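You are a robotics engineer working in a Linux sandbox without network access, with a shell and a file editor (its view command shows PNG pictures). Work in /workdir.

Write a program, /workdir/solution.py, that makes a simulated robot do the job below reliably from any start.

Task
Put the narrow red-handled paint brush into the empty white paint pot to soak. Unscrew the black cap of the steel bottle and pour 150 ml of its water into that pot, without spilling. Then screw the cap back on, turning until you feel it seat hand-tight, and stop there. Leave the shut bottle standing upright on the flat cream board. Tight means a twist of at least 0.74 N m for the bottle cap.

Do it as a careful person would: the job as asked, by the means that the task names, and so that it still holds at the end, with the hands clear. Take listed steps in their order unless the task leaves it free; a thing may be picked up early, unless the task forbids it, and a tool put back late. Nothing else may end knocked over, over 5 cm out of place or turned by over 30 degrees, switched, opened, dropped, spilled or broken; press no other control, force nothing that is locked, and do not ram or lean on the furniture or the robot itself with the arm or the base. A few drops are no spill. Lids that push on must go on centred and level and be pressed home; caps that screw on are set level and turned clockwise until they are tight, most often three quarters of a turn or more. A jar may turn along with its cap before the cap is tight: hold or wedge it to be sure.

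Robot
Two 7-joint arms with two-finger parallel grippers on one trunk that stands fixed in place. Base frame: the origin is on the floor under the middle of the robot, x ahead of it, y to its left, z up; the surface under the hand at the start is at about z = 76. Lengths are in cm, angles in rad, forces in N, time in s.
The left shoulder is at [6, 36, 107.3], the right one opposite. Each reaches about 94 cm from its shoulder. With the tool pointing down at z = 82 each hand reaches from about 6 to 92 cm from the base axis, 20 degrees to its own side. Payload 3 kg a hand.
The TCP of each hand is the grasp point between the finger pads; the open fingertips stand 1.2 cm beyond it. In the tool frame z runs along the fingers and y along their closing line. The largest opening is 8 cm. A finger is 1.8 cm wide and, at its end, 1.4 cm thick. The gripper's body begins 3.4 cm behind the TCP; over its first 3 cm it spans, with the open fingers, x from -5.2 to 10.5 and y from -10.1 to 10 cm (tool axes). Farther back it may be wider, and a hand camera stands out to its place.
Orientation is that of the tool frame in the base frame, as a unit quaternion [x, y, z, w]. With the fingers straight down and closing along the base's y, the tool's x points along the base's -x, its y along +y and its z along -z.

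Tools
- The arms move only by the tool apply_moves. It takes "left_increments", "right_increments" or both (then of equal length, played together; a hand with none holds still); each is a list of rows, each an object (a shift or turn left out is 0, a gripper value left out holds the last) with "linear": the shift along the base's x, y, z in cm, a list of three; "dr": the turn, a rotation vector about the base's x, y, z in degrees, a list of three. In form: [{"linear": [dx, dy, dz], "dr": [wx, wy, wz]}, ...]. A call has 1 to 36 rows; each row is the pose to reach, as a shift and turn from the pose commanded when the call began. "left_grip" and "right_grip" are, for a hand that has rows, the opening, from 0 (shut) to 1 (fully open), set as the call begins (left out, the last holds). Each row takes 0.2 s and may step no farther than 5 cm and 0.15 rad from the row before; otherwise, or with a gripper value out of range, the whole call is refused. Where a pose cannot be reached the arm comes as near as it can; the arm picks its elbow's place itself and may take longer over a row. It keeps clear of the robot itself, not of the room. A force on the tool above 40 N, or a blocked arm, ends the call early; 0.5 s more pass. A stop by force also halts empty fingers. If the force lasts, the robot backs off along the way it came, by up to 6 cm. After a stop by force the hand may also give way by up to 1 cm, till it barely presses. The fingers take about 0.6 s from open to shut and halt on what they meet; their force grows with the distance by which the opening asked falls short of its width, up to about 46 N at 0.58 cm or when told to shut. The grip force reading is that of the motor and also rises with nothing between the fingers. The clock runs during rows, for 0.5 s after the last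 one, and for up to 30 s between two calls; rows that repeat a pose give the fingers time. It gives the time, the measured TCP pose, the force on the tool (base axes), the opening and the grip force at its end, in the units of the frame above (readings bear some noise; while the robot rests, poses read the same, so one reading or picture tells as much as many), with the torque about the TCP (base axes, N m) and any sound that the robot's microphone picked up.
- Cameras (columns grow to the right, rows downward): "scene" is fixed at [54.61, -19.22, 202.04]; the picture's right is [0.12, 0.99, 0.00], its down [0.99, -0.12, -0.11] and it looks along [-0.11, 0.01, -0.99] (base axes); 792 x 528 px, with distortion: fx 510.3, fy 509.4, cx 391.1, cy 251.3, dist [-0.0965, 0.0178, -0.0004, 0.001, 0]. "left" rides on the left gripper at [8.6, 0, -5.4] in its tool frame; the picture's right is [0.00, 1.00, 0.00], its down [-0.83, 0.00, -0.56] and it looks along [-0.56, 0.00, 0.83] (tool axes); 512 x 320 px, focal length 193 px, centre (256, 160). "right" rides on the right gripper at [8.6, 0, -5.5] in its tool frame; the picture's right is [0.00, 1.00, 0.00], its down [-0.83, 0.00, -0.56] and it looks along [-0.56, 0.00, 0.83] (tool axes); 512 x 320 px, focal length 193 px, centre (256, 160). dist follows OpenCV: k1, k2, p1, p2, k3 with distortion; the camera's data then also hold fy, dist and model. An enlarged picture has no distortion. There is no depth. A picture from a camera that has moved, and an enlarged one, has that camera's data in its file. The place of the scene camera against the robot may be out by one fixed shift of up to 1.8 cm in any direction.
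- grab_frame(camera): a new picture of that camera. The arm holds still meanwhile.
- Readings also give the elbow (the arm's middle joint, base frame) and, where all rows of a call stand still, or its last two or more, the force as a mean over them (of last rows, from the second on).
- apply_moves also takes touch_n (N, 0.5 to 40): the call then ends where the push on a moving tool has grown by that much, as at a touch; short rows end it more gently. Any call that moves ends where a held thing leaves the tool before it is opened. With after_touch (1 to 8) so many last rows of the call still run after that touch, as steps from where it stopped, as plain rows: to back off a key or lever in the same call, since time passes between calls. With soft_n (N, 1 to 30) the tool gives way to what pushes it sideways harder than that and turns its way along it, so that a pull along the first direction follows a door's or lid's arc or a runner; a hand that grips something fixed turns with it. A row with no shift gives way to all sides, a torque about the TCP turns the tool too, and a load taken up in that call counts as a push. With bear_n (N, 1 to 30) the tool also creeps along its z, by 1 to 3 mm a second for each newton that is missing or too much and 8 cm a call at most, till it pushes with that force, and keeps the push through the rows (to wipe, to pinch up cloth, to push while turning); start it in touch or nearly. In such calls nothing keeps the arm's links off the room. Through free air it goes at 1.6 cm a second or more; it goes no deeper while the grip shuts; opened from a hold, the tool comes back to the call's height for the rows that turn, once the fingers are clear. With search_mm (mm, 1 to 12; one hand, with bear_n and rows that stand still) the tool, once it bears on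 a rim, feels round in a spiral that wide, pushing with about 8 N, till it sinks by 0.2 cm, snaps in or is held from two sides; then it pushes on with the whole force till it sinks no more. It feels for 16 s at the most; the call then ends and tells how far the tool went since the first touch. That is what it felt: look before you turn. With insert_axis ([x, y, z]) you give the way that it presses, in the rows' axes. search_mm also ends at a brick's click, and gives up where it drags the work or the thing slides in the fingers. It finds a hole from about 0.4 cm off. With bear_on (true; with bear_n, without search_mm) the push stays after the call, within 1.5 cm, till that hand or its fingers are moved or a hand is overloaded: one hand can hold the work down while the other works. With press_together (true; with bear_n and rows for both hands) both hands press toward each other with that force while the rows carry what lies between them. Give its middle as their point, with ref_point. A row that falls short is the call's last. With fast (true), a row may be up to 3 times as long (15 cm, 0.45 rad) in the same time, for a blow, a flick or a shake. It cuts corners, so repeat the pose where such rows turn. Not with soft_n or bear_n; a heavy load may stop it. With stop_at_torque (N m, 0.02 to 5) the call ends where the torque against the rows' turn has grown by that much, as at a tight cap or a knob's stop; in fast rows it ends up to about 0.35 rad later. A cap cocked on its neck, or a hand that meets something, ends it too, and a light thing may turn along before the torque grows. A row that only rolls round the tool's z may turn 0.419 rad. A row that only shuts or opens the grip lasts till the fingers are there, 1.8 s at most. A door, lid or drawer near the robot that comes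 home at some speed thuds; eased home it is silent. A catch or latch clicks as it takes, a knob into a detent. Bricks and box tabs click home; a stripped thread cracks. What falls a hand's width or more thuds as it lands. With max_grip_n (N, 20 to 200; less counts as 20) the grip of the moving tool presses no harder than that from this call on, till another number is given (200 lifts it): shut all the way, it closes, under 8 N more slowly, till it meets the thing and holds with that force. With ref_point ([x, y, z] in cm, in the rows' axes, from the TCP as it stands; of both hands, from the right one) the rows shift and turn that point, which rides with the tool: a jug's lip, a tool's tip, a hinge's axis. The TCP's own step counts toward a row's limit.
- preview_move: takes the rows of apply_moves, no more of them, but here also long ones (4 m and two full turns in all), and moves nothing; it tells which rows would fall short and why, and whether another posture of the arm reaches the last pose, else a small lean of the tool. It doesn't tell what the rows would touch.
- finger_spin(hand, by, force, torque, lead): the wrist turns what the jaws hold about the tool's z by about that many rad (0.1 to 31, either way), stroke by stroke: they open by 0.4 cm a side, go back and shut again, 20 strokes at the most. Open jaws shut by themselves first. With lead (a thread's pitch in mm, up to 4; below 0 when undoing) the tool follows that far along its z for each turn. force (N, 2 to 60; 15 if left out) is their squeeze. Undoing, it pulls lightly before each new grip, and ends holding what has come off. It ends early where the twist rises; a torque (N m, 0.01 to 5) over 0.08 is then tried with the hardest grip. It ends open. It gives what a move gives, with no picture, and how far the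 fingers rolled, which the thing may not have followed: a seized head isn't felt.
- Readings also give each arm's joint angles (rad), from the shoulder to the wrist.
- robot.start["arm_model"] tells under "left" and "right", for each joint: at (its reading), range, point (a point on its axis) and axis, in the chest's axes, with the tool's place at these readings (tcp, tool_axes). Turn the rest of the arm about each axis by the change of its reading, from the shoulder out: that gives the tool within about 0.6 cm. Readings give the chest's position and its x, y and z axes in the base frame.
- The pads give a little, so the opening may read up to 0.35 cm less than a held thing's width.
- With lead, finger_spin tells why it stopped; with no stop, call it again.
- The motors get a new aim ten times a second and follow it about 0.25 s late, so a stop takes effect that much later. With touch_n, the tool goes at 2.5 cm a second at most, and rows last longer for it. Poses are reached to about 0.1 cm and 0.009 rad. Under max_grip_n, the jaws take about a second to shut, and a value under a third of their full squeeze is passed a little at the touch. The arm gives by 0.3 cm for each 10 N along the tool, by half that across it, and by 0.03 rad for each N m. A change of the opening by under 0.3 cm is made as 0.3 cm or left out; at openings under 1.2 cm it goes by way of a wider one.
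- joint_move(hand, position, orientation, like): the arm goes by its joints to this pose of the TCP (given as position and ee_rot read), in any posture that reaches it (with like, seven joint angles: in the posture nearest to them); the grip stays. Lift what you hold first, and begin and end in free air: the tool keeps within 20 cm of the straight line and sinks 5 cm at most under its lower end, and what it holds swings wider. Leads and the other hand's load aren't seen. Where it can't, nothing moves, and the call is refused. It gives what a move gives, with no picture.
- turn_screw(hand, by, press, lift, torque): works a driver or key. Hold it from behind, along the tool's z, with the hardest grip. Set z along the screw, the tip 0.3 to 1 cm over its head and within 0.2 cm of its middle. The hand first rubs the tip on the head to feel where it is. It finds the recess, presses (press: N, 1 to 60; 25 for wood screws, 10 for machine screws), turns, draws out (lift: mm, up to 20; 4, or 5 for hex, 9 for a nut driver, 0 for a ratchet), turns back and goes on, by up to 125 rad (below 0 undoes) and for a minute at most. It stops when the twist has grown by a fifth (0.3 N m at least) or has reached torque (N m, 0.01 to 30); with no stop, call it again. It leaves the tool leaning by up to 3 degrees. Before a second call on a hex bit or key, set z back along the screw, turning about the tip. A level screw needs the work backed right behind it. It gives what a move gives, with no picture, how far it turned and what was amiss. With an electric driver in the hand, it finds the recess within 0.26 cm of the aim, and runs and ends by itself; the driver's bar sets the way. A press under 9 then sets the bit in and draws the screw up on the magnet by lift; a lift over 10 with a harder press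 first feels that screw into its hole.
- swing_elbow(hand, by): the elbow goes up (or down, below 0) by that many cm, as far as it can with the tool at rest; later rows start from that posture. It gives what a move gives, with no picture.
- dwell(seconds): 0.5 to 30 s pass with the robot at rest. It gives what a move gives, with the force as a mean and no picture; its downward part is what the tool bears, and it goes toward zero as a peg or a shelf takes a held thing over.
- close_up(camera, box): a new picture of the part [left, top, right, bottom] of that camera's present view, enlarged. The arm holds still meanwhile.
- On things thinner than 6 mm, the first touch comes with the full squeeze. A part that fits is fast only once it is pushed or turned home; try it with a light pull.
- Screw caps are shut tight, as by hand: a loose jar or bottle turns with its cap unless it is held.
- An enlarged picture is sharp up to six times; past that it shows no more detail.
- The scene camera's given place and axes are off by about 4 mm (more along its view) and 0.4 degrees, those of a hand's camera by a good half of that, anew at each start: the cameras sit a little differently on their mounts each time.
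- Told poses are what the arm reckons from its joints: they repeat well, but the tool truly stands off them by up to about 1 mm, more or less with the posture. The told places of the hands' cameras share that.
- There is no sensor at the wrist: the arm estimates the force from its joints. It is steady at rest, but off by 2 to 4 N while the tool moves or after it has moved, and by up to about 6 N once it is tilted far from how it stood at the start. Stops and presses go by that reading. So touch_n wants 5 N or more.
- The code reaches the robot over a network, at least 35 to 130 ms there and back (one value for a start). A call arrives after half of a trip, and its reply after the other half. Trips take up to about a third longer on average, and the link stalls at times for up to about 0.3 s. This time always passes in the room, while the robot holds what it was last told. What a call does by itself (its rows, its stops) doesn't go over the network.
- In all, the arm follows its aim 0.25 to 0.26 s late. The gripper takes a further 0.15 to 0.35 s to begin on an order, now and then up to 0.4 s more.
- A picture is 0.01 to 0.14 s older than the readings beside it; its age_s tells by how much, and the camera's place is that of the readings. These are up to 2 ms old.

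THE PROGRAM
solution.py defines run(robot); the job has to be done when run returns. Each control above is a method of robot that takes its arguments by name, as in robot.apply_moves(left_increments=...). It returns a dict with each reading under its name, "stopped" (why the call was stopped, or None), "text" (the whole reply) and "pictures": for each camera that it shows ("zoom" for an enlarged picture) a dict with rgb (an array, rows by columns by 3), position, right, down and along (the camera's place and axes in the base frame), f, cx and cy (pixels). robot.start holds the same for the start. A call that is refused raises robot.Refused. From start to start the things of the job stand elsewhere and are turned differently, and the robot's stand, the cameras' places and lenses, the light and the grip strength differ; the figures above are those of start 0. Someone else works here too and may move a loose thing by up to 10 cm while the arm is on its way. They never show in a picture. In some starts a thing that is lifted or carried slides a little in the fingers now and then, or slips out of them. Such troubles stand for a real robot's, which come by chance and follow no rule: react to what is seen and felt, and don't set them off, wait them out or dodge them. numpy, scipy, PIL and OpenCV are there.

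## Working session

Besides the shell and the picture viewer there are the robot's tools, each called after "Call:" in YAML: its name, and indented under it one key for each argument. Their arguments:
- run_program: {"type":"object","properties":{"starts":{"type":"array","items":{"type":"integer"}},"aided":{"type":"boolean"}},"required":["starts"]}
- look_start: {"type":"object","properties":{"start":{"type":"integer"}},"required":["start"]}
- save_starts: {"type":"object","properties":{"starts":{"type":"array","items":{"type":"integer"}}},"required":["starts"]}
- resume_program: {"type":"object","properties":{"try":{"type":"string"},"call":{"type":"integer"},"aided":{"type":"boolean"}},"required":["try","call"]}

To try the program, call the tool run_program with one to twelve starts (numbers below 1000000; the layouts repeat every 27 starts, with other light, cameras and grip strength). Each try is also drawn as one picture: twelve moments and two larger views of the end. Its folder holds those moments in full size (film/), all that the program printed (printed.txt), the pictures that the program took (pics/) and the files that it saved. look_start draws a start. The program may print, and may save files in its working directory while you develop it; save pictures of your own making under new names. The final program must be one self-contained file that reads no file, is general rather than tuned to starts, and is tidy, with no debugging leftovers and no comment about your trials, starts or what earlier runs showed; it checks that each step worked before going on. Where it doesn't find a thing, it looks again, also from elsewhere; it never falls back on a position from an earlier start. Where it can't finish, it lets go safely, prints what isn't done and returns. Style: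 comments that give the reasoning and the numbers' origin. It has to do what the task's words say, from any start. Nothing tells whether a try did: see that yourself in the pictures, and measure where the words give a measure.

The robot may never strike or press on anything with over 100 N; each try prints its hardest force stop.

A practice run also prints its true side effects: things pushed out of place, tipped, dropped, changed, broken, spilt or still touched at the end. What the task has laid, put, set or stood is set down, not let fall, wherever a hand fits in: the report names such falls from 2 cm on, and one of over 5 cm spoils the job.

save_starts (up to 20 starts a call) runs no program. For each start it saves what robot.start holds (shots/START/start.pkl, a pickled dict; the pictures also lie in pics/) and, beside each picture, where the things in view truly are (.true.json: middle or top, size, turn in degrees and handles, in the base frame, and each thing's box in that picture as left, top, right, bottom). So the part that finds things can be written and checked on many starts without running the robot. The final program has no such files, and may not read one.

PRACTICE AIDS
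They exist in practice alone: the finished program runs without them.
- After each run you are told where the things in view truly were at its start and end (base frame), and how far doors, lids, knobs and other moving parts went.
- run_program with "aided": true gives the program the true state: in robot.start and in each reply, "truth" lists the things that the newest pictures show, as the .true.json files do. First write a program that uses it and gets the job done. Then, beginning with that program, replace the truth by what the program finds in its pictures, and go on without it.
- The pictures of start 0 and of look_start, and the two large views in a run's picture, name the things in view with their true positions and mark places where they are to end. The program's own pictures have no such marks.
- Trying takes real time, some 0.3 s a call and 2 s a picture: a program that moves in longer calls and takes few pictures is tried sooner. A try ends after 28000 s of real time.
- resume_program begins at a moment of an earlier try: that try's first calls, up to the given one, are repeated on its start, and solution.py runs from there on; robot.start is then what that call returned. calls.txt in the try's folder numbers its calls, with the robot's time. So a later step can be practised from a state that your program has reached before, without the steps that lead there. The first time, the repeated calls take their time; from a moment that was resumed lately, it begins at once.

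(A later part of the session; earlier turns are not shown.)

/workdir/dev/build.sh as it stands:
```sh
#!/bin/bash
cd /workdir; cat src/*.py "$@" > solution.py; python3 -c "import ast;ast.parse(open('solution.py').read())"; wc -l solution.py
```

```bash
cd /workdir; cat src/79_fallen.py src/80_cap.py
```

```text
# --------------------------------------------------------------------- a cap that has fallen

CAP_MIDDLE = (CAP_FOOT + CAP_BAND) / 2
CAP_RESTS = np.radians([0, 125, 180])    # on its open end, on its side, on its spout


def resting_cap(tilt):
    """Points on the cap as it rests tipped toward its own x, and the middle of its band."""
    points = (CAP - CAP_MIDDLE * UP) @ turn([0, 1, 0], tilt).T
    middle = -points[:, 2].min() * UP
    return points + middle, middle


def unlike(tones, ground):
    """The glossy cap is mostly darker than the ground, in places lighter, and less purple."""
    light, green, _ = np.moveaxis(tones - ground, -1, 0)
    return np.tanh(np.abs(light) + 8 * np.maximum(green, 0))


def cap_likeness(view, places):
    """How much each place looks like a spot of the cap's size on even ground; nan if unseen."""
    ways = np.array([view.axes[0], view.axes[1]])
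    middle, ring = (view.sample(view.tones(1.0), places[:, None] + 2 * UP + radius * circle(10)[:, :2] @ ways)
                    for radius in (1.3, 4.2))
    ground = np.median(np.where(np.isfinite(ring), ring, middle[:, :1]), 1, keepdims=True)
    return unlike(middle, ground).mean(1) - average(unlike(ring, ground), 1)


def fit_fallen_cap(views, place):
    """Score, tilt, place and bearing of the spout of the cap near a place, from close-ups."""
    channels, fits = [], []
    for view in views:
        tones = view.tones(1.0)
        channels.append(unlike(tones, np.nanmedian(view.sample(tones, place + 5.5 * circle(36)), 0)))
    for tilt in CAP_RESTS:
        for angle in np.arange(24) * np.pi / 12 if tilt == CAP_RESTS[1] else [0.0]:
            body = place + resting_cap(tilt)[0] @ turn(UP, -angle)
            outlines = [view.outline(body, 48) for view in views]

            def score(shifts, gap):
                return sum(average(step_across(view, channel, points + shifts[:, None], outward, max(gap, 0.2)), 1)
                           for view, channel, (points, outward) in zip(views, channels, outlines)) / len(views)

            shift, value = climb(score, np.zeros(3), [3, 3, 0])
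            fits.append((value, tilt, place + shift, angle))
    return max(fits, key=lambda fit: fit[0])


# For either bearing of the camera, how far the tool may lean toward the spout to take the cap, and
# away from it to let it go from 1 cm up. From one to the other, the cap turns by 93 degrees.
CAP_LEANS = {0.0: (1.0, 0.63), np.pi: (0.52, 1.11)}
RIGHTS_ITSELF = 0.56      # about as high as wide, it falls onto its open end from under 45 degrees
LYING_CAP = mesh([-3.5, 3.5], [-2.5, 2.5], [-3.0, 3.0])


def cap_grip_path(place, angle, tilt, lean, camera):
    """Straight down to the grip across the band of a cap whose spout points along that bearing,
    but no lower than leaves 0.6 cm under the gripper."""
    tool = turn(UP, angle) @ turn([0, 1, 0], lean) @ downward(camera)
    grip = resting_cap(tilt)[1] - (CAP_GRIP - CAP_MIDDLE) * tool[:, 2]
    grip[2] = max(grip[2], 0.6 - (GRIPPER @ tool[2]).min())
    return [(place + grip + height * UP, tool) for height in (10, 2, 0)]


class FallenCap:
    """Fetches the cap from the table. If it lies on its side, it is first stood up."""

    def __init__(self, bottle):
        self.bottle, self.bench, self.world, self.hand = bottle, bottle.bench, bottle.world, bottle.turner

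    def ways(self, paths, costs=0.0):
        planner = Planner(self.hand, self.world, hull=self.hand.hull(7.0, NOTHING), margin=0.5)
        return planner.enter(paths, costs, seeds=10, most=500) if paths else []

    def begin(self, paths, costs):
        """Go to the start of the best of these paths. Gives its index, or None."""
        return next((index for _, index, joints, _ in self.ways(paths, costs)[:3]
                     if Planner(self.hand, self.world).travel(joints)), None)

    def likely_places(self, variant):
        """What was on the table from the start is not the cap."""
        self.bench.park(self.hand, variant)
        places = mesh(np.arange(self.bench.edge + 2, 100.0), np.arange(-70, 70.0), [TABLE])
        scores = np.nan_to_num([cap_likeness(look(), places) for look in (self.hand.look, self.bench.scene)], nan=0.15)
        known = np.maximum(2.5 - self.world.distance(places + 3 * UP), 0)
        scores = 0.7 * scores.max(0) + 0.3 * scores.min(0) - 0.2 * known
        LOG('likely', [(p[:2], round(p[2], 2)) for p in peaks(np.column_stack([places[:, :2], scores]), scores, 3, 6)], TRUE.get('bottle cap'))
        return [place + self.world.is_on_board(place) * BOARD_TOP * UP for place in peaks(places, scores, 2, apart=6)]

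    def inspect(self, place):
        """Place, bearing (of the lug if it is upright) and tilt of the cap that is seen there from
        two sides, or None."""
        options = mesh([11, 18, 27], BEARINGS[::2])
        paths = [[(place + height * UP, downward(angle + share * np.pi)) for share in (0, 0.5, 1)]
                 for height, angle in options]
        index = self.begin(paths, 0.1 * options[:, 0])
        if index is None:
            return None
        first = self.hand.zoom(place + 2 * UP, 7.0)
        self.hand.glide(*paths[index][1:], swing=0.4)
        views = first, self.hand.zoom(place + 2 * UP, 7.0)
        score, tilt, place, angle = fit_fallen_cap(views, place)
        if not tilt:
            foot, angle = sight_cap(views, place - CAP_FOOT * UP)
            place = foot + CAP_FOOT * UP
        LOG('inspect', round(score, 2), place, np.degrees([tilt, angle]), TRUE.get('bottle cap'))
        return (place, angle, tilt) if score > 0.22 else None

    def reach_for(self, place, angle, tilt):
        """Close the fingers on the cap and lift. Gives the grip's lean and camera, or None."""
        if tilt:
            options = [(3 * (1 - share), turned, share * CAP_LEANS[camera][0], camera) for share in (1, 0.4, 0)
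                       for camera in CAP_LEANS for turned in ([0] if tilt == CAP_RESTS[1] else BEARINGS[::2])]
        else:
            options = [(abs(off), off, 0.0, camera) for off in np.linspace(-1.05, 1.05, 7) for camera in CAP_LEANS]
        paths = [cap_grip_path(place, angle + turned, tilt, *grip) for _, turned, *grip in options]
        index = self.begin(paths, np.array(options)[:, 0])
        if index is None:
            return None
        above, near, grip = paths[index]
        self.hand.grip(7.0)
        self.hand.glide(near, step=1.5)
        self.hand.glide(grip, step=0.3, touch_n=8.0)
        self.hand.grip(0.0)
        self.hand.load = LYING_CAP if tilt else HELD_CAP
        self.hand.glide(above, step=1.5)
        return options[index][2:]

    def spots_for(self, hand):
        """Free places away from the bottle, those first that this hand reaches with ease."""
        spots = self.world.free_spots(7.0, ())
        spots = spots[norm(spots - self.bottle.held_foot()) > 20]
        return spots[np.argsort(norm(spots - on_table(hand.arm.shoulder + [44, -12 * hand.arm.side, 0])))][:24:3]

    def stand_up(self, tilt, lean, camera):
        """If this grip cannot turn it far enough, it is laid on its side where a better one can."""
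        rest = next(rest for rest in (RIGHTS_ITSELF, CAP_RESTS[1], tilt) if tilt - rest <= lean + CAP_LEANS[camera][1])
        poses = list(itertools.product(self.spots_for(self.hand), BEARINGS[::2]))
        costs = np.linspace(0, 1.5, len(poses))
        if rest > RIGHTS_ITSELF:
            good = best_per_path(self.ways([cap_grip_path(*pose, rest, CAP_LEANS[np.pi][0], np.pi) for pose in poses]))
            costs += [good[index][0] if index in good else 9 for index in range(len(poses))]
        paths = [cap_grip_path(*pose, rest, lean - tilt + rest, camera) for pose in poses]
        index = self.begin(paths, costs)
        if index is None:
            raise GiveUp("there is no room to stand the fallen cap up")
        above, near, down = paths[index]
        self.hand.glide(near, step=1.5)
        self.hand.glide(down, step=0.3, touch_n=8.0)
        self.hand.release(7.0)
        self.hand.glide(above, step=1.5)

    def fetch(self):
        """A cap that is not seen or not reached may lie by the bottle, which is then moved aside."""
        bottle, hand, aside = self.bottle, self.hand, False
        for attempt in range(8):
            seen = next(filter(None, map(self.inspect, self.likely_places(attempt))), None)
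            grip = seen and self.reach_for(*seen)
            if grip and seen[2] and hand.width > CAP_RADIUS:
                self.stand_up(seen[2], *grip)
            elif grip and abs(hand.width - 2 * CAP_RADIUS) < 0.25:
                if aside:
                    bottle.put_back()
                return
            elif grip:
                hand.feel((hand.width > 1.0) * -10 * UP)
                hand.release()
            elif not aside:
                self.bench.park(hand)
                path = bottle.way_to(self.spots_for(bottle.holder))
                aside = bool(path)
                if path and not (bottle.carry(path[:-1]) and bottle.regrip()):
                    break
        raise GiveUp("the cap has fallen and cannot be fetched")


# ----------------------------------------------------------------------------------- the cap

PITCH = 0.42              # by which the cap rises in a turn
FREE_RISE = 0.45          # how much higher than when tight the cap rests once it is undone
TIGHT = 1.05              # N m: the 0.74 asked for, and twice the error of the reading


class Cap:
    """Takes the cap off and screws it on, in strokes of half a turn. In between, the turner keeps it.

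    Turned about a point off its axis, the cap drags the bottle round by twice that error. So the
    axis is found anew for each stroke."""

    def __init__(self, bottle):
        self.bottle, self.world = bottle, bottle.world
        self.angle = None                  # the turner's bearing at the clockwise end of its strokes
        self.joints = None                 # its posture at that bearing, over the bottle
        self.seen = None                   # how the cap sat in the fingers as it came off

    @property
    def hand(self):
        return self.bottle.turner

    def is_held(self):
        return self.hand is not None and self.hand.load is HELD_CAP and self.hand.width > CAP_RADIUS

    def is_off(self):
        """Seen from over the bottle, the bare neck is as light as the cloth; the cap is much darker."""
        top = self.bottle.held_foot() + (MOUTH - 0.9) * UP
        view = self.hand.zoom(top, 5.5)
        side = top + NECK_RADIUS * heading(bearing(view.eye - top) + np.linspace(-1, 1, 15))
        LOG('is off', average(view.sample(view.light, side)))
        return average(view.sample(view.light, side)) > -0.28

    def go_over(self, angles, costs):
        bottle = self.bottle
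        ways = bottle.turns(self.hand, bottle.held_foot(), angles, bottle.holder.bulk(load=NOTHING), costs)
        for _, angle, joints, _ in ways[:3]:
            if Planner(self.hand, self.world).travel(joints):
                return angle
        raise GiveUp("the cap is out of reach")

    def twist(self, place, start, end, rise=0.0, swing=0.14, **options):
        poses = [(place + share * rise * UP, downward(start + share * (end - start))) for share in (0.5, 1)]
        return self.hand.glide(*poses, swing=swing, **options)

    def sight(self, start, end):
        """Two pictures from over the bottle with half a turn of the hand between them. In the mean
        of what they show, the errors of the camera and of the wrist's told place cancel."""
        hand, top = self.hand, self.bottle.held_foot() + CAP_BAND * UP
        first = hand.zoom(top, 5.5)
        self.twist(hand.aim[0], start, end, swing=0.4)
        return first, hand.zoom(top, 5.5)

    def see_cap(self, start, end, rise=0.0):
        """The place at which to grip the cap, and the lug's bearing."""
        foot, lug = sight_cap(self.sight(start, end), self.bottle.held_foot() + rise * UP)
        return on_table(foot, CAP_GRIP + rise), lug

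    def see_mouth(self):
        """The place at which the undone cap belongs."""
        near = self.bottle.held_foot() + MOUTH * UP
        places, scores = zip(*[find_mouth(view, near) for view in self.sight(self.angle, self.angle + np.pi)])
        LOG('mouth', np.mean(places, 0) - near, places[1] - places[0], np.array(scores))
        return on_table(np.average(places, 0, ramp(np.array(scores), 0.5, 0.65) + 1e-3), CAP_GRIP + FREE_RISE)

    def close_on(self, place, angle):
        hand, tool = self.hand, downward(angle)
        hand.glide((place + 3 * UP, tool), step=2.0)
        if hand.glide((place, tool), step=0.5, touch_n=8.0) and abs(hand.grip(0.0) - 2 * CAP_RADIUS) < 0.25:
            return True
        self.let_go()
        return False

    def let_go(self):
        self.hand.release()
        self.hand.glide((on_table(self.hand.aim[0], CAP_GRIP + 9), self.hand.aim[1]), step=2.0)

    def take(self, rise):
        """Grip the cap for a first stroke. The fingers close square to the camera's bearing, and
        must miss the lug."""
        self.hand.release()
        angle = self.go_over(BEARINGS, 0.4 * np.abs(wrap(BEARINGS)))
        place, lug = self.see_cap(angle, angle + np.pi, rise)
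        for _ in range(3):
            off = np.tile([0, -0.35, 0.35, -0.7, 0.7], 2)
            self.angle = self.go_over(lug + off + np.repeat([0, np.pi], 5), np.abs(off))
            self.joints = self.hand.joints
            if self.close_on(place, self.angle):
                return
            lug = self.angle + np.pi / 2
        raise GiveUp("cannot grip the cap")

    def regrip(self, start, end, rise):
        """The open fingers pass over the lug, not round it: they would clear it by 2 mm only."""
        self.let_go()
        return self.close_on(self.see_cap(start, end, rise)[0], end)

    def lift_off(self):
        """A cap that is still on its thread holds against a light pull."""
        hand = self.hand
        self.seen = hand.see_load()
        if hand.feel(1.5 * UP, 8.0):
            return False
        hand.load = HELD_CAP
        hand.shift(6.5 * UP, step=1.0)
        if not self.is_held():
            self.let_go()
        return self.is_held() or self.is_off()

    def unscrew(self):
        """The thread is a good turn long."""
        for stroke in range(8):
            rise = min(stroke * PITCH / 2, FREE_RISE)
            if not (stroke and self.regrip(self.angle + np.pi, self.angle, rise)):
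                self.take(rise)
            place, angle = self.hand.aim[0], self.angle
            self.twist(place, angle, angle + 0.4, swing=0.05)
            self.twist(place, angle + 0.4, angle + np.pi, rise=min(PITCH / 2, FREE_RISE - rise))
            if stroke >= 2 and self.lift_off():
                self.bottle.holder.load = OPEN_BOTTLE
                return
        raise GiveUp("the cap does not come off")

    def bring_back(self):
        """Bring the cap over the bottle, and give the place at which it belongs. Should it have
        slipped out of the fingers, it lies on the table or, right here, on the neck."""
        hand = self.hand
        for _ in range(5):
            if not Planner(hand, self.world).travel(self.joints):
                break
            hand.glide((hand.aim[0], downward(self.angle)))
            mouth = self.see_mouth()
            if self.is_held():
                return mouth
            hand.release()
            if self.is_off():
                FallenCap(self.bottle).fetch()
                self.seen = hand.see_load()
            else:
                self.unscrew()
        raise GiveUp("the cap cannot be brought back to the bottle")

    def seat(self, miss):
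        """Set the cap on the neck, where it has about 1 mm of play, and grip it there on its axis.
        How it lies in the fingers along their length is least sure, so that is where it is aimed
        off by miss in a further attempt."""
        hand, mouth, level = self.hand, self.bring_back(), downward(self.angle + np.pi)
        shift, spin, match = cap_slide(self.seen, hand.see_load())
        LOG('slide', shift, np.degrees(Rotation.from_matrix(spin).as_rotvec()), match)
        shift, tool = shift + [miss, 0, 0], level @ spin.T
        place = mouth - tool @ shift
        hand.glide((place + 2 * UP, tool), step=1.5)
        hand.feel(-2.4 * UP)
        LOG('cap seat', hand.pose[0] - place)
        if hand.pose[0][2] > place[2] + 0.5 and self.is_held():     # the rim holds it 1.1 cm higher
            hand.rows([hand.aim] * 3, bear_n=6.0, search_mm=5.0)
            LOG('cap search', hand.pose[0] - place)
        if hand.pose[0][2] > place[2] + 0.5 or not self.is_held():
            hand.shift(7 * UP, step=1.0)
            return False
        hand.load, self.bottle.holder.load = NOTHING, SHUT_BOTTLE
        if norm(hand.pose[0] - mouth) > 0.15:
            hand.grip(7.0)
            hand.glide((mouth, level), step=0.5)
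            hand.grip(0.0)
        return True

    def twists(self):
        """What each hand feels of a clockwise twist on the cap, in N m."""
        return np.array([self.hand.reading("moment")[2], -self.bottle.holder.reading("moment")[2]])

    def tighten(self):
        """Turn the cap clockwise under a light push until the twist begins to rise, then on in
        small steps of about 0.2 N m each. Gives how far it turned till it was tight, or None."""
        hand, last, snug = self.hand, self.angle, False
        for stroke in range(5):
            if stroke and not self.regrip(last, last + np.pi, max(FREE_RISE - stroke * PITCH / 2, 0)):
                return None
            axis, left, unloaded = hand.aim[0] * FLAT, np.pi, self.twists()
            while left > (-0.22 if snug else 0.05):
                place, stopped = axis + hand.aim[0] * UP, False
                if snug:
                    left -= 0.09
                    hand.glide((place, downward(last + left)))
                else:
                    stopped = not self.twist(place, last + left, last, swing=0.1, bear_n=5.0, stop_at_torque=0.55)
                    left = np.pi / 2 + wrap(bearing(-hand.aim[1][:, 0]) - last - np.pi / 2)
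                twist = (self.twists() - unloaded).mean()
                LOG('tighten', stroke, round(left, 2), self.twists() - unloaded, hand.pose[0][2], hand.reading('ft_force'))
                if twist > TIGHT:
                    return (stroke + 1) * np.pi - left
                snug = stopped or twist > 0.2
        return None

    def screw_on(self):
        """The cap takes about a turn. One that is tight much sooner sits askew, and is set anew."""
        for attempt in range(3):
            if attempt:
                self.unscrew()
            if not any(self.seat(miss) for miss in (0.0, 0.5, -0.5, 0.0)):
                raise GiveUp("the cap does not go onto the neck")
            turned = self.tighten()
            LOG('turned', turned)
            self.let_go()
            if turned and turned > 4.0:
                return
        raise GiveUp("the cap does not get tight")
```

```bash
cd /workdir; cat src/82_pour.py src/90_run.py
```

```text
# ---------------------------------------------------------------------------------- the pour

DRAINS = 6.0              # ml that are in the neck and in the air while the water runs


class Pour:
    """Tips the open bottle over the pot, little by little, while the turner reads the water level."""

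    def __init__(self, bottle):
        self.bottle, self.bench, self.world = bottle, bottle.bench, bottle.world
        self.gauge = self.way = None
        self.tilt = self.poured = 0.0

    def bring_to_pot(self):
        """Carry the bottle up to the pot, which is looked at before and after that way, and tip it
        as far as it is sure to stay dry. A bottle that slides on the way is gripped afresh.
        Tells whether the pot can be reached with this grip."""
        bottle, hand, watcher = self.bottle, self.bottle.holder, self.bottle.turner
        for _ in range(8):
            plan = bottle.plan_pour(hand, hand.joints)
            if plan is None and bottle.lifted:
                bottle.put_back()
                continue
            if plan is None:
                return False
            _, toward, side, path, watches = plan
            if not any(Planner(watcher, self.world).travel(joints) for joints in watches):
                raise GiveUp("cannot look into the pot")
            if not self.bench.check_pot(watcher):
                continue
            if bottle.carry(path[:4]):
                if not self.bench.check_pot(watcher):
                    continue
                self.gauge = Gauge(watcher, self.world)
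                self.way = on_table(self.gauge.foot), toward, side
                LOG('gauge', self.gauge.foot, self.gauge.score, self.gauge.in_sight.mean(), toward, side)
                if (self.tip_to(TILTS[2], 0.1) and bottle.see_sag() <= MOST_SAG
                        and self.gauge.pot_has_stayed()):
                    return True
                self.tip_to(0.0, 0.1)
            bottle.put_back()
        raise GiveUp("the bottle does not get to the pot")

    def tip_to(self, goal, swing):
        tilts, self.tilt = np.linspace(self.tilt, goal, int(abs(goal - self.tilt) / 0.1) + 2)[1:], goal
        return self.bottle.move([pour_pose(*self.way, tilt) for tilt in tilts], swing)

    def let_run(self):
        """Tip on until enough is in the pot or on its way. What a step frees runs out within about
        1.2 s. Tipping back takes 0.5 s to stop the stream, and the neck then still drains. Each
        step frees a third of what is missing, so that the stream ends thin and the water calm."""
        readings = self.bottle.holder.readings
        volume, rate = self.poured, 0.0
        while volume + 0.5 * rate < WANTED - DRAINS and self.tilt < TILTS[-1]:
            then, missing = readings["time"], WANTED - volume - 1.2 * rate
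            more = np.clip(missing / 3, 3, 25) if missing > 2 else 0.0
            yields = max((capacity(self.tilt) - capacity(self.tilt + 0.04)) / 0.04, 600)      # ml/rad
            if not self.tip_to(min(self.tilt + more / yields, TILTS[-1]), 0.05):
                raise GiveUp("the bottle met something over the pot")
            before, volume = volume, self.gauge.read()
            rate = max(volume - before, 0) / (readings["time"] - then)
            LOG('pour', readings["time"], round(np.degrees(self.tilt), 1), round(volume, 1), round(rate, 1), round(np.degrees(np.arccos(self.bottle.holder.pose[1][2, 0])), 1))

    def dose(self):
        """Running water reads too high at times. So it is read again at rest, and topped up."""
        for _ in range(5):
            self.let_run()
            reached = self.tilt
            self.tip_to(reached - 0.14, 0.13)
            self.bottle.holder.wait(2.0)
            self.poured = self.gauge.read()
            LOG('calm', self.bottle.holder.readings["time"], self.poured)
            if self.poured >= WANTED - DRAINS or reached >= TILTS[-1]:
                return
            self.tip_to(reached - 0.02, 0.015)

    def run(self, cap):
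        """Should the pot be moved out of reach meanwhile, the bottle is shut and taken anew."""
        for again in (True, True, False):
            self.bottle.hold()
            cap.unscrew()
            if self.bring_to_pot():
                break
            if not again:
                raise GiveUp("the pot is out of reach")
            cap.screw_on()
            self.bottle.let_go()
        try:
            self.dose()
        finally:
            self.tip_to(TILTS[2], 0.1)
            self.bottle.see_sag()
            self.tip_to(0.0, 0.1)
        LOG('final', self.gauge.read())


# ----------------------------------------------------------------------------------- the job

def let_go_safely(bench, bottle, cap, troubles):
    """Stand the bottle down and shut it if that can be done. What is then still in a hand is
    lowered until it rests on something, and the hands are drawn back."""
    with contextlib.suppress(*troubles):
        bottle.put_back_if_lifted()
        if cap.is_held() and bottle.is_held():
            cap.screw_on()
    for hand in sorted(bench.hands, key=lambda hand: hand is bottle.holder):
        with contextlib.suppress(*troubles):
            if hand is cap.hand and cap.is_held():
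                spots = bench.world.free_spots(7.0, ())[::5]
                bench.go(hand, [(spot + 20 * UP, downward(bearing(spot))) for spot in spots])
            if len(hand.load) and hand.width > 1.0:
                hand.feel((TABLE - hand.pose[0][2]) * UP)
            if hand is bottle.holder:
                bottle.let_go()
            else:
                hand.release()
                hand.shift(-9 * hand.aim[1][:, 2], step=1.5)
            bench.park(hand)


def run(robot):
    bench = Bench(robot)
    bottle = Bottle(bench)
    cap, pour = Cap(bottle), Pour(bottle)
    steps = [("the brush is not in the pot", [lambda: bench.survey(list(SURE)), BrushWork(bench).run]),
             ("the water is not all poured", [lambda: pour.run(cap)]),
             ("the cap is not known to be tight", [bottle.put_back, cap.screw_on]),
             ("the bottle is not on the board", [bottle.put_away])]
    troubles = GiveUp, robot.Refused
    try:
        while steps:
            for action in steps[0][1]:
                action()
            del steps[0]
    except troubles as reason:
        let_go_safely(bench, bottle, cap, troubles)
        print(f"Stopped, since {reason}. Not done: {'; '.join(left for left, _ in steps)}.")
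    else:
        print(f"Done, with {pour.poured:.0f} ml in the pot.")
```

```bash
cd /workdir; dev/build.sh dev/log.py dev/t4.py
```

```text
2554 solution.py
```

Call:
run_program:
  starts: [73,74,75,76,77,78,79,80,81,82,83,84]

```text
start 73: the program ran to its end; ended at 314 s after 256 calls; force stops 0; side effects: none; picture: runs/037_start73/film.png
truly, at the start (base frame, cm): narrow paint brush middle [38.8, 11.4, 76.7], turned 164.0 degrees; paint pot middle [48.0, 35.7, 82.0], turned 73.0 degrees; steel bottle middle [65.5, 5.6, 87.9], turned -139.0 degrees; sample board middle [39.6, -8.0, 76.6], turned -105.0 degrees; bottle cap middle [65.0, 5.2, 100.5], turned -139.0 degrees; tin lid middle [59.0, 58.0, 88.8], turned -75.0 degrees; navy paint tin middle [59.0, 58.0, 82.2], turned -75.0 degrees; lid middle [76.0, 59.0, 84.8], turned -80.0 degrees
truly, at the end (base frame, cm): narrow paint brush middle [49.2, 37.5, 84.6], turned -120.0 degrees; paint pot middle [48.0, 35.7, 82.0], turned 73.0 degrees; steel bottle middle [40.0, -8.1, 89.1], turned -125.0 degrees; sample board middle [39.6, -8.0, 76.6], turned -105.0 degrees; bottle cap middle [40.4, -7.7, 101.8], turned 45.0 degrees
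truly, parts that move: pole grip slides from 0 (shut) to 360 (open) mm: -0 at the start, -0 to -0 on the way, -0 at the end
Done, with 144 ml in the pot.

start 74: the program ran to its end; ended at 287 s after 235 calls; force stops 0; side effects: none; picture: runs/037_start74/film.png
truly, at the start (base frame, cm): narrow paint brush middle [38.7, 17.5, 76.7], turned -135.0 degrees; paint pot middle [63.3, 9.4, 82.0], turned -80.0 degrees; steel bottle middle [35.8, 0.8, 87.9], turned -121.0 degrees; sample board middle [43.1, -39.9, 76.6], turned -178.0 degrees; bottle cap middle [35.5, 0.2, 100.5], turned -121.0 degrees; tin lid middle [59.0, 48.0, 88.8], turned -75.0 degrees
truly, at the end (base frame, cm): narrow paint brush middle [65.1, 10.5, 84.6], turned -146.0 degrees; paint pot middle [63.3, 9.4, 82.0], turned -80.0 degrees; steel bottle middle [44.0, -40.4, 89.1], turned -113.0 degrees; sample board middle [43.1, -39.9, 76.6], turned -178.0 degrees; bottle cap middle [44.2, -39.8, 101.8], turned 67.0 degrees
truly, parts that move: pole grip slides from 0 (shut) to 360 (open) mm: -0 at the start, -0 to -0 on the way, -0 at the end
Done, with 146 ml in the pot.

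start 75: the program ran to its end; ended at 313 s after 246 calls; force stops 0; side effects: none; picture: runs/037_start75/film.png
truly, at the start (base frame, cm): narrow paint brush middle [37.4, 35.6, 76.7], turned -178.0 degrees; paint pot middle [63.8, 28.6, 82.0], turned -32.0 degrees; steel bottle middle [37.2, 16.1, 87.9], turned 169.0 degrees; sample board middle [47.3, -19.8, 76.6], turned 105.0 degrees; tin lid middle [54.0, 53.0, 88.8], turned -75.0 degrees; bottle cap middle [36.6, 16.2, 100.5], turned 169.0 degrees; navy paint tin middle [54.0, 53.0, 82.2], turned -75.0 degrees; lid middle [71.0, 54.0, 84.8], turned -80.0 degrees
truly, at the end (base frame, cm): narrow paint brush middle [64.9, 30.4, 84.6], turned -121.0 degrees; paint pot middle [63.8, 28.6, 82.0], turned -32.0 degrees; steel bottle middle [47.4, -20.8, 89.1], turned 169.0 degrees; sample board middle [47.3, -19.8, 76.6], turned 105.0 degrees; bottle cap middle [48.0, -20.9, 101.8], turned -3.0 degrees
truly, parts that move: pole grip slides from 0 (shut) to 360 (open) mm: -0 at the start, -0 to -0 on the way, -0 at the end; pole locking collar turns from 0 (shut) to 90 (open) degrees: 0 at the start, 0 to 0 on the way, 0 at the end
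Done, with 151 ml in the pot.

start 76: the program ran to its end; ended at 324 s after 261 calls; force stops 0; side effects: none; picture: runs/037_start76/film.png
truly, at the start (base frame, cm): narrow paint brush middle [32.7, -9.1, 76.7], turned 85.0 degrees; paint pot middle [67.1, -10.4, 82.0], turned 21.0 degrees; steel bottle middle [43.0, 10.2, 87.9], turned -53.0 degrees; sample board middle [42.6, -43.3, 76.6], turned 108.0 degrees; bottle cap middle [43.4, 9.7, 100.5], turned -53.0 degrees
truly, at the end (base frame, cm): narrow paint brush middle [69.0, -9.3, 84.6], turned -148.0 degrees; paint pot middle [67.1, -10.4, 82.0], turned 22.0 degrees; steel bottle middle [41.3, -43.5, 89.1], turned -135.0 degrees; sample board middle [42.6, -43.3, 76.6], turned 108.0 degrees; bottle cap middle [41.8, -43.1, 101.8], turned 40.0 degrees
Done, with 160 ml in the pot.

start 77: the program ran to its end; ended at 286 s after 234 calls; force stops 0; side effects: none; picture: runs/037_start77/film.png
truly, at the start (base frame, cm): narrow paint brush middle [51.1, 28.6, 76.7], turned -142.0 degrees; paint pot middle [36.8, 9.7, 82.0], turned 11.0 degrees; steel bottle middle [59.9, -5.9, 87.9], turned 20.0 degrees; sample board middle [36.6, -19.3, 76.6], turned 160.0 degrees; bottle cap middle [60.5, -5.7, 100.5], turned 20.0 degrees; tin lid middle [59.0, 48.0, 88.8], turned -75.0 degrees; lid middle [76.0, 49.0, 84.8], turned -80.0 degrees
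truly, at the end (base frame, cm): narrow paint brush middle [37.9, 11.6, 84.6], turned -122.0 degrees; paint pot middle [36.8, 9.7, 82.0], turned 11.0 degrees; steel bottle middle [36.4, -20.4, 89.1], turned 65.0 degrees; sample board middle [36.6, -19.3, 76.6], turned 160.0 degrees; bottle cap middle [36.2, -21.0, 101.8], turned -113.0 degrees
truly, parts that move: pole grip slides from 0 (shut) to 360 (open) mm: -0 at the start, -0 to -0 on the way, -0 at the end; pole locking collar turns from 0 (shut) to 90 (open) degrees: 0 at the start, 0 to 0 on the way, 0 at the end
Done, with 157 ml in the pot.

start 78: the program ran to its end; ended at 353 s after 272 calls; force stops 0; side effects: none; picture: runs/037_start78/film.png
truly, at the start (base frame, cm): narrow paint brush middle [30.9, 30.2, 76.7], turned 137.0 degrees; paint pot middle [58.8, 38.5, 82.0], turned -47.0 degrees; steel bottle middle [28.2, 9.8, 87.9], turned 77.0 degrees; sample board middle [52.0, -27.1, 76.6], turned -51.0 degrees; bottle cap middle [28.3, 10.4, 100.5], turned 77.0 degrees; tin lid middle [59.0, 58.0, 88.8], turned -75.0 degrees; navy paint tin middle [59.0, 58.0, 82.2], turned -75.0 degrees
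truly, at the end (base frame, cm): narrow paint brush middle [60.1, 40.4, 84.6], turned -120.0 degrees; paint pot middle [58.8, 38.6, 82.0], turned -48.0 degrees; steel bottle middle [52.0, -27.4, 89.1], turned 9.0 degrees; sample board middle [52.0, -27.1, 76.6], turned -51.0 degrees; bottle cap middle [51.4, -27.6, 101.8], turned -160.0 degrees
truly, parts that move: pole grip slides from 0 (shut) to 360 (open) mm: -0 at the start, -0 to -0 on the way, -0 at the end; pole locking collar turns from 0 (shut) to 90 (open) degrees: 0 at the start, 0 to 0 on the way, 0 at the end
Done, with 154 ml in the pot.

start 79: the program ran to its end; ended at 314 s after 256 calls; force stops 0; side effects: none; picture: runs/037_start79/film.png
truly, at the start (base frame, cm): narrow paint brush middle [36.7, 27.1, 76.7], turned -109.0 degrees; paint pot middle [55.0, 22.1, 82.0], turned 176.0 degrees; steel bottle middle [64.8, -8.8, 87.9], turned -154.0 degrees; sample board middle [40.6, -19.2, 76.6], turned 37.0 degrees; bottle cap middle [64.2, -9.1, 100.5], turned -154.0 degrees; tin lid middle [54.0, 53.0, 88.8], turned -75.0 degrees
truly, at the end (base frame, cm): narrow paint brush middle [56.9, 23.2, 84.6], turned -149.0 degrees; paint pot middle [55.0, 22.1, 82.0], turned 176.0 degrees; steel bottle middle [40.8, -18.5, 89.1], turned 149.0 degrees; sample board middle [40.6, -19.2, 76.6], turned 37.0 degrees; bottle cap middle [41.4, -18.8, 101.8], turned -29.0 degrees
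truly, parts that move: pole grip slides from 0 (shut) to 360 (open) mm: -0 at the start, -0 to -0 on the way, -0 at the end; pole locking collar turns from 0 (shut) to 90 (open) degrees: 0 at the start, 0 to 0 on the way, 0 at the end
Done, with 146 ml in the pot.

start 80: the program ran to its end; ended at 364 s after 275 calls; force stops 0; side effects: none; picture: runs/037_start80/film.png
truly, at the start (base frame, cm): narrow paint brush middle [24.9, 23.6, 76.7], turned -91.0 degrees; paint pot middle [42.5, 28.6, 82.0], turned 126.0 degrees; steel bottle middle [51.1, -8.6, 87.9], turned -88.0 degrees; sample board middle [34.1, -40.3, 76.6], turned 87.0 degrees; bottle cap middle [51.1, -9.2, 100.5], turned -88.0 degrees; tin lid middle [54.0, 53.0, 88.8], turned -75.0 degrees
truly, at the end (base frame, cm): narrow paint brush middle [42.3, 30.9, 84.6], turned -93.0 degrees; paint pot middle [42.5, 28.6, 82.0], turned 126.0 degrees; steel bottle middle [34.4, -40.6, 89.1], turned -61.0 degrees; sample board middle [34.1, -40.3, 76.6], turned 87.0 degrees; bottle cap middle [34.1, -40.1, 101.8], turned 116.0 degrees
truly, parts that move: pole grip slides from 0 (shut) to 360 (open) mm: -0 at the start, -0 to -0 on the way, -0 at the end; pole locking collar turns from 0 (shut) to 90 (open) degrees: 0 at the start, 0 to 0 on the way, 0 at the end
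Done, with 154 ml in the pot.

start 81: the program ran to its end; ended at 337 s after 265 calls; force stops 0; side effects: none; picture: runs/037_start81/film.png
truly, at the start (base frame, cm): narrow paint brush middle [29.3, 7.4, 76.7], turned 105.0 degrees; paint pot middle [54.7, 7.4, 82.0], turned 52.0 degrees; steel bottle middle [31.7, -15.2, 87.9], turned 153.0 degrees; sample board middle [69.8, -47.2, 76.6], turned 106.0 degrees; bottle cap middle [31.1, -14.9, 100.5], turned 153.0 degrees; wide paint brush middle [85.9, 25.2, 76.7], turned -86.0 degrees; tin lid middle [59.0, 53.0, 88.8], turned -75.0 degrees
truly, at the end (base frame, cm): narrow paint brush middle [56.6, 8.6, 84.6], turned -147.0 degrees; paint pot middle [54.7, 7.4, 82.0], turned 52.0 degrees; steel bottle middle [70.5, -47.5, 89.1], turned 64.0 degrees; sample board middle [69.8, -47.2, 76.6], turned 106.0 degrees; bottle cap middle [70.2, -48.0, 101.8], turned -122.0 degrees
truly, parts that move: pole grip slides from 0 (shut) to 360 (open) mm: -0 at the start, -0 to -0 on the way, -0 at the end; caulking gun trigger turns from 0 (shut) to 24 (open) degrees: -0 at the start, -0 to -0 on the way, -0 at the end; rod release plate turns from 0 (shut) to 7 (open) degrees: -0 at the start, -0 to -0 on the way, -0 at the end; plunger rod slides from 0 (shut) to 180 (open) mm: 0 at the start, 0 to 0 on the way, 0 at the end
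Done, with 158 ml in the pot.

start 82: the program ran to its end; ended at 346 s after 252 calls; force stops 0; side effects: none; picture: runs/037_start82/film.png
truly, at the start (base frame, cm): narrow paint brush middle [28.1, 25.1, 76.7], turned -109.0 degrees; paint pot middle [65.8, 27.5, 82.0], turned 106.0 degrees; steel bottle middle [40.2, -16.6, 87.9], turned -128.0 degrees; sample board middle [61.0, -38.5, 76.6], turned 16.0 degrees; bottle cap middle [39.8, -17.1, 100.5], turned -128.0 degrees
truly, at the end (base frame, cm): narrow paint brush middle [67.6, 26.3, 84.6], turned 146.0 degrees; paint pot middle [65.8, 27.5, 82.0], turned 106.0 degrees; steel bottle middle [61.7, -38.5, 89.1], turned -133.0 degrees; sample board middle [61.0, -38.5, 76.6], turned 16.0 degrees; bottle cap middle [62.1, -38.0, 101.8], turned 57.0 degrees
truly, parts that move: pole grip slides from 0 (shut) to 360 (open) mm: -0 at the start, -0 to -0 on the way, -0 at the end; pole locking collar turns from 0 (shut) to 90 (open) degrees: 0 at the start, 0 to 0 on the way, 0 at the end; caulking gun trigger turns from 0 (shut) to 24 (open) degrees: -0 at the start, -0 to -0 on the way, -0 at the end
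Done, with 147 ml in the pot.

start 83: the program ran to its end; ended at 341 s after 281 calls; force stops 0; side effects: none; picture: runs/037_start83/film.png
truly, at the start (base frame, cm): narrow paint brush middle [46.7, 30.7, 76.7], turned -146.0 degrees; paint pot middle [47.4, 7.8, 82.0], turned 4.0 degrees; steel bottle middle [25.3, -7.7, 87.9], turned 32.0 degrees; sample board middle [50.0, -30.4, 76.6], turned 110.0 degrees; bottle cap middle [25.8, -7.4, 100.5], turned 32.0 degrees; tin lid middle [54.0, 48.0, 88.8], turned -75.0 degrees; wide paint brush middle [77.5, 24.6, 76.7], turned -86.0 degrees; lid middle [71.0, 49.0, 84.8], turned -80.0 degrees; navy paint tin middle [54.0, 48.0, 82.2], turned -75.0 degrees; wall filler tub middle [71.0, 49.0, 80.5], turned -80.0 degrees
truly, at the end (base frame, cm): narrow paint brush middle [48.6, 9.6, 84.6], turned -121.0 degrees; paint pot middle [47.4, 7.8, 82.0], turned 4.0 degrees; steel bottle middle [50.1, -29.9, 89.1], turned 14.0 degrees; sample board middle [50.0, -30.4, 76.6], turned 110.0 degrees; bottle cap middle [49.5, -30.1, 101.8], turned -159.0 degrees
truly, parts that move: pole grip slides from 0 (shut) to 360 (open) mm: -0 at the start, -0 to -0 on the way, -0 at the end; pole locking collar turns from 0 (shut) to 90 (open) degrees: 0 at the start, 0 to 0 on the way, 0 at the end
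Done, with 153 ml in the pot.

start 84: the program ran to its end; ended at 306 s after 248 calls; force stops 0; side effects: none; picture: runs/037_start84/film.png
truly, at the start (base frame, cm): narrow paint brush middle [34.6, 36.4, 76.7], turned -7.0 degrees; paint pot middle [54.4, 12.6, 82.0], turned -113.0 degrees; steel bottle middle [35.3, -13.9, 87.9], turned 32.0 degrees; sample board middle [32.4, -34.1, 76.6], turned -69.0 degrees; bottle cap middle [35.8, -13.6, 100.5], turned 32.0 degrees
truly, at the end (base frame, cm): narrow paint brush middle [56.3, 13.8, 84.6], turned -150.0 degrees; paint pot middle [54.4, 12.6, 82.0], turned -113.0 degrees; steel bottle middle [32.9, -34.3, 89.1], turned 67.0 degrees; sample board middle [32.4, -34.1, 76.6], turned -69.0 degrees; bottle cap middle [32.6, -34.8, 101.8], turned -123.0 degrees
truly, parts that move: pole grip slides from 0 (shut) to 360 (open) mm: -0 at the start, -0 to -0 on the way, -0 at the end
Done, with 161 ml in the pot.
```

```bash
cd /workdir; for s in 73 74 75 76 77 78 79 80 81 82 83 84; do echo == $s; grep "^tighten" runs/037_start$s/log.txt | tail -1; grep "^turned\|^calm\|^final\|^slide\|^cap search\|^regrip\|REFUSED\|GIVEUP" runs/037_start$s/log.txt | tr '\n' ';' | cut -c1-400; echo; grep "^sag" runs/037_start$s/log.txt | awk '{printf "%s ", $2}'; echo; done
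```

```text
== 73
tighten 1 -0.01 [1.31 1.39] 99.58 [-2.3 -2.4  0.1]
regrip [ 0.05 -0.04  3.85];calm 214.0 144.40836622824577;final 143.92659867948686;regrip [ 0.03  0.06 -0.11];slide [-0.04  0.    0.08] [ 0.   -0.83  0.  ] 0.6598399262396736;turned 6.288234571179559;

4.0 0.0 0.0 0.0 0.0 0.0 0.0 0.0 0.0 0.0 0.0 0.0 0.0 0.0 0.0 
== 74
tighten 1 0.04 [1.08 1.15] 99.75 [-1.9 -3.9  1.4]
calm 187.3 146.06426681807878;final 146.65765013734372;regrip [0.05 0.01 0.04];slide [0.05 0.   0.17] [0.   0.18 0.  ] 0.8781781017522003;turned 6.243382367078606;

0.25 0.0 0.5 0.25 0.0 0.0 0.0 0.0 0.5 0.5 0.0 0.0 0.0 0.0 
== 75
tighten 1 0.06 [1.12 1.23] 99.77 [1.6 0.3 2.3]
calm 202.6 150.51753426325044;final 148.2010020650044;regrip [-0.03 -0.    0.38];slide [-0.17  0.    0.1 ] [0.   0.18 0.  ] 0.7779524975002922;turned 6.218608963428262;

0.25 0.0 0.5 0.5 0.5 0.25 0.5 0.25 0.0 0.0 0.0 0.0 0.0 0.25 
== 76
tighten 1 -0.04 [1.21 1.48] 99.72 [ 0.8 -4.9  0.3]
calm 206.7 160.1891971101356;final 157.284403416841;regrip [0.03 0.08 1.72];slide [ 0.16  0.   -0.03] [0. 0. 0.] 0.5327594279192325;turned 6.327458903046883;

0.0 1.25 0.5 0.0 0.75 0.5 0.0 0.0 1.0 0.0 1.0 1.0 1.5 0.0 0.0 0.0 0.0 0.25 0.0 0.0 
== 77
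tighten 1 0.03 [1.07 1.2 ] 99.69 [0.4 0.6 0.1]
calm 182.4 156.9618229549803;final 153.57683312264948;regrip [ 0.01 -0.01  0.02];slide [-0.12  0.    0.12] [ 0.   -0.18  0.  ] 0.6441640257496507;cap search [-0.2  -0.22 -0.  ];turned 6.254840560084832;

0.0 0.0 0.0 0.0 0.0 0.0 0.0 0.25 0.0 0.0 0.25 0.0 0.0 0.0 
== 78
tighten 1 -0.07 [1.24 1.21] 99.57 [0.2 0.5 0.4]
calm 246.0 153.89904752589857;final 152.12729957290892;regrip [-0.01 -0.03  0.41];slide [-0.03  0.    0.19] [ 0.   -1.56  0.  ] 0.6067192798007844;turned 6.354967429423399;

0.0 0.0 0.0 0.0 0.5 0.0 0.0 0.0 0.0 0.0 0.0 0.0 0.5 0.0 0.0 0.0 0.0 0.0 0.0 
== 79
tighten 1 -0.04 [1.43 1.4 ] 99.53 [ 0.5 -5.9 -0.6]
calm 191.0 131.42810342169926;calm 198.0 146.0148235633621;final 145.37213621974036;regrip [ 0.04 -0.03  0.12];slide [-0.05  0.    0.02] [ 0.   -0.41  0.  ] 0.7758536767838127;cap search [ 0.12 -0.18 -0.05];turned 6.325058720622268;

0.25 0.0 0.0 0.75 0.0 0.25 0.5 0.0 0.0 0.0 0.25 0.0 0.0 0.0 
== 80
tighten 1 0.08 [1.12 1.33] 99.66 [ 0.9 -0.8 -0.3]
calm 245.0 154.38243448218267;final 154.73403789199617;regrip [-0.   -0.07  0.  ];slide [-0.13  0.    0.38] [0.   0.83 0.  ] 0.6189278456351917;cap search [ 0.44  0.1  -0.22];turned 6.206554386238892;

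0.25 0.5 0.0 0.0 0.5 0.0 0.25 0.5 0.0 0.25 0.25 0.5 0.0 0.0 0.0 0.0 0.5 0.0 
== 81
tighten 1 -0.01 [1.28 1.28] 99.61 [-0.7 -0.8 -0.4]
calm 214.5 158.4459818461711;final 157.67154600434344;regrip [ 0.   -0.03  0.61];slide [ 0.03  0.   -0.05] [0.   0.28 0.  ] 0.5153181215376474;cap search [-0.33 -0.01  0.04];turned 6.2916781301744376;

0.0 0.75 0.0 0.0 0.25 0.0 0.0 0.0 0.25 0.0 0.0 0.5 0.25 0.0 0.0 0.0 0.5 0.0 0.0 0.25 
== 82
tighten 1 0.02 [1.18 1.26] 99.68 [-2.7 -0.9  1. ]
calm 212.1 146.89874600099174;final 146.65765013734372;regrip [-0.06 -0.03  0.1 ];slide [-0.06  0.   -0.  ] [0.   0.83 0.  ] 0.7226266542904988;cap search [-0.18  0.19  0.04];turned 6.263313219064321;

0.0 0.0 0.0 0.0 0.0 0.0 0.0 0.0 0.0 0.25 0.0 0.0 0.0 0.0 0.0 0.25 0.0 0.0 0.5 0.25 0.0 0.5 
== 83
tighten 1 0.09 [1.03 1.14] 99.63 [ 2.  -1.9 -0.8]
calm 231.3 153.0440165536133;final 153.3413907913606;regrip [-0.05  0.06  0.06];slide [ 0.01  0.   -0.08] [ 0.  -0.5  0. ] 0.7668326466284203;turned 6.191507573151993;

0.0 0.0 0.0 0.0 0.0 0.0 0.0 0.0 0.0 0.0 0.0 0.0 0.0 0.0 0.0 0.0 0.0 0.0 0.0 0.0 0.0 
== 84
tighten 1 -0.02 [1.21 1.36] 99.74 [-0.9 -4.3 -1.3]
calm 197.0 161.24618634768558;final 159.83695041277224;regrip [-0.01 -0.07  0.  ];slide [-1.48  0.    0.13] [ 0.   -2.29  0.  ] 0.4196636004782029;turned 6.305663039649556;

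0.0 0.0 0.25 0.0 0.0 0.0 0.0 0.0 0.0 0.25 0.0 0.0 0.0 0.0 0.0 0.0 
```

View /workdir/runs/037_start76/film.png

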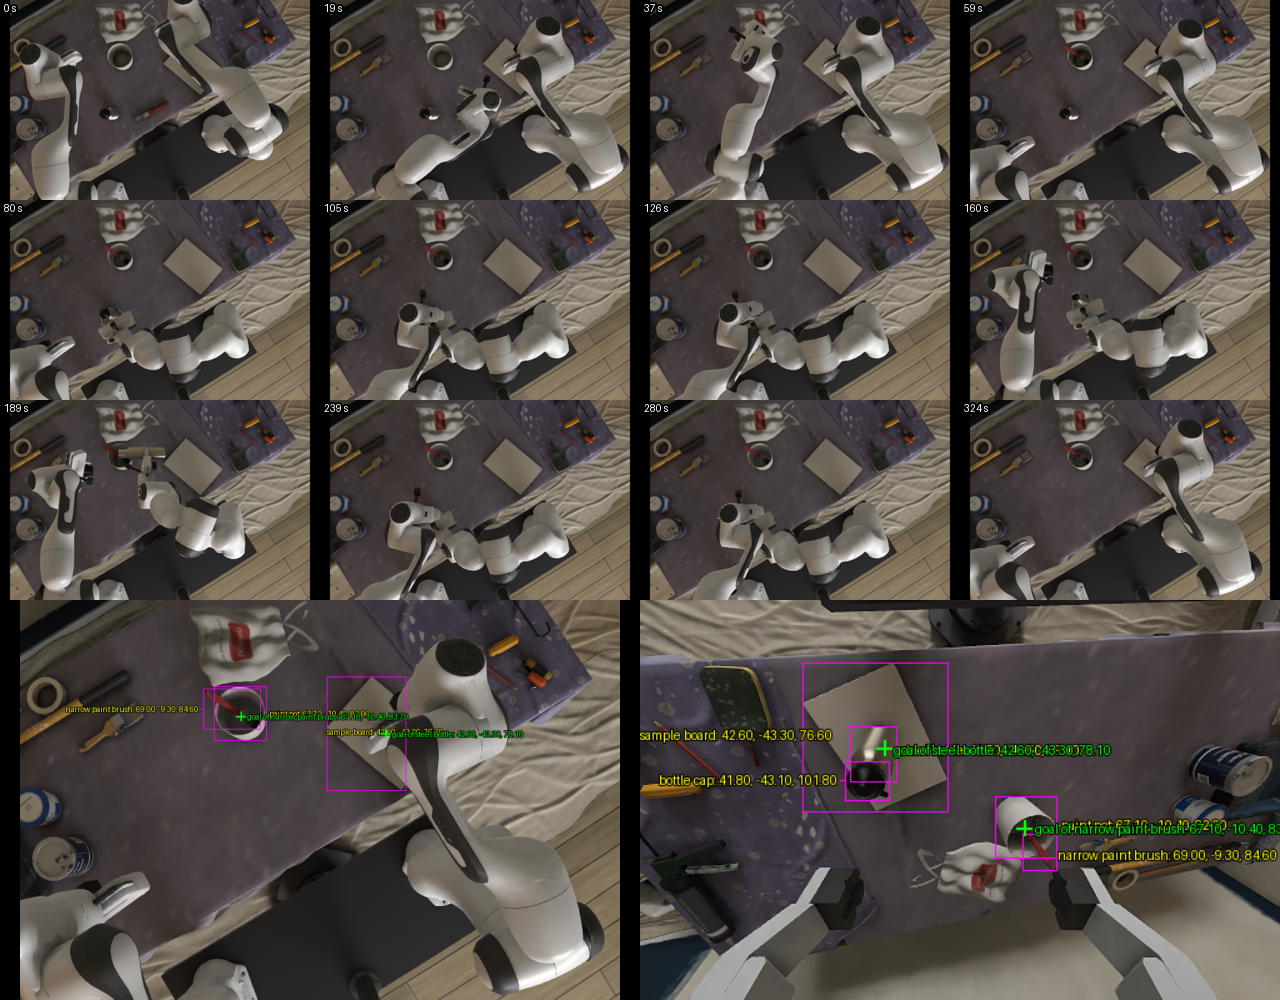

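```bash
cd /workdir; for s in 73 74 76 79 81 84; do echo == $s; grep "^pour\|^calm\|^final" runs/037_start$s/log.txt | tail -15 | awk '{if($1=="pour") printf "%s:%s/%s ", $2,$3,$4; else printf "%s %.0f ", $1, $NF}'; echo; done; ls runs | grep "^02[0-9]" | cut -c1-3 | uniq -c
```

```text
== 73
199.1:82.8/0.0 200.0:83.7/0.0 200.9:84.6/0.0 201.9:85.5/0.0 202.8:86.4/0.0 203.8:87.4/15.8 204.7:88.3/64.4 205.6:88.6/28.9 206.6:89.7/34.9 207.5:90.9/46.8 208.4:92.4/58.9 209.4:94.8/100.7 210.3:94.8/135.4 calm 144 final 144 
== 74
172.8:82.8/0.0 173.7:83.7/0.0 174.6:84.6/0.0 175.5:85.5/0.0 176.4:86.4/0.0 177.3:87.4/0.0 178.2:88.3/0.0 179.1:89.4/26.8 180.0:90.5/38.2 180.9:91.9/57.4 181.8:93.7/72.7 182.7:95.5/113.6 183.6:95.5/135.3 calm 146 final 147 
== 76
191.1:85.5/0.0 192.1:86.4/0.0 193.0:87.4/0.0 194.1:88.3/0.0 195.0:89.4/0.0 196.0:90.5/34.3 197.0:91.9/35.0 198.0:93.9/86.3 198.9:94.2/123.1 199.9:94.2/121.0 200.9:95.1/121.9 201.9:96.0/135.3 202.9:96.0/150.0 calm 160 final 157 
== 79
178.7:83.7/0.0 179.6:84.6/0.0 180.4:85.5/0.0 181.3:86.4/0.0 182.2:87.4/0.0 183.0:88.3/5.2 183.9:89.4/24.1 184.8:90.5/45.1 185.6:91.9/60.0 186.5:93.7/77.4 187.3:95.3/121.4 calm 131 194.4:94.7/141.4 calm 146 final 145 
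== 81
198.2:85.5/0.0 199.2:86.4/0.0 200.3:87.4/0.0 201.3:88.3/0.0 202.3:89.4/34.8 203.4:90.5/32.3 204.4:91.9/50.8 205.4:93.8/86.1 206.4:94.5/120.9 207.4:94.5/127.1 208.5:95.0/131.7 209.5:95.5/136.1 210.6:95.7/152.1 calm 158 final 158 
== 84
183.0:85.5/0.0 183.9:86.4/0.0 184.7:87.4/0.0 185.6:88.3/0.7 186.5:89.4/10.0 187.3:90.5/36.0 188.2:91.9/66.4 189.1:93.1/89.7 190.0:94.0/96.1 190.8:95.4/115.4 191.7:95.7/129.4 192.5:96.0/135.8 193.4:96.3/154.4 calm 161 final 160 
      4 020
      4 021
      4 022
      4 023
     12 024
      1 025
      1 026
      4 027
      8 028
      4 029
```

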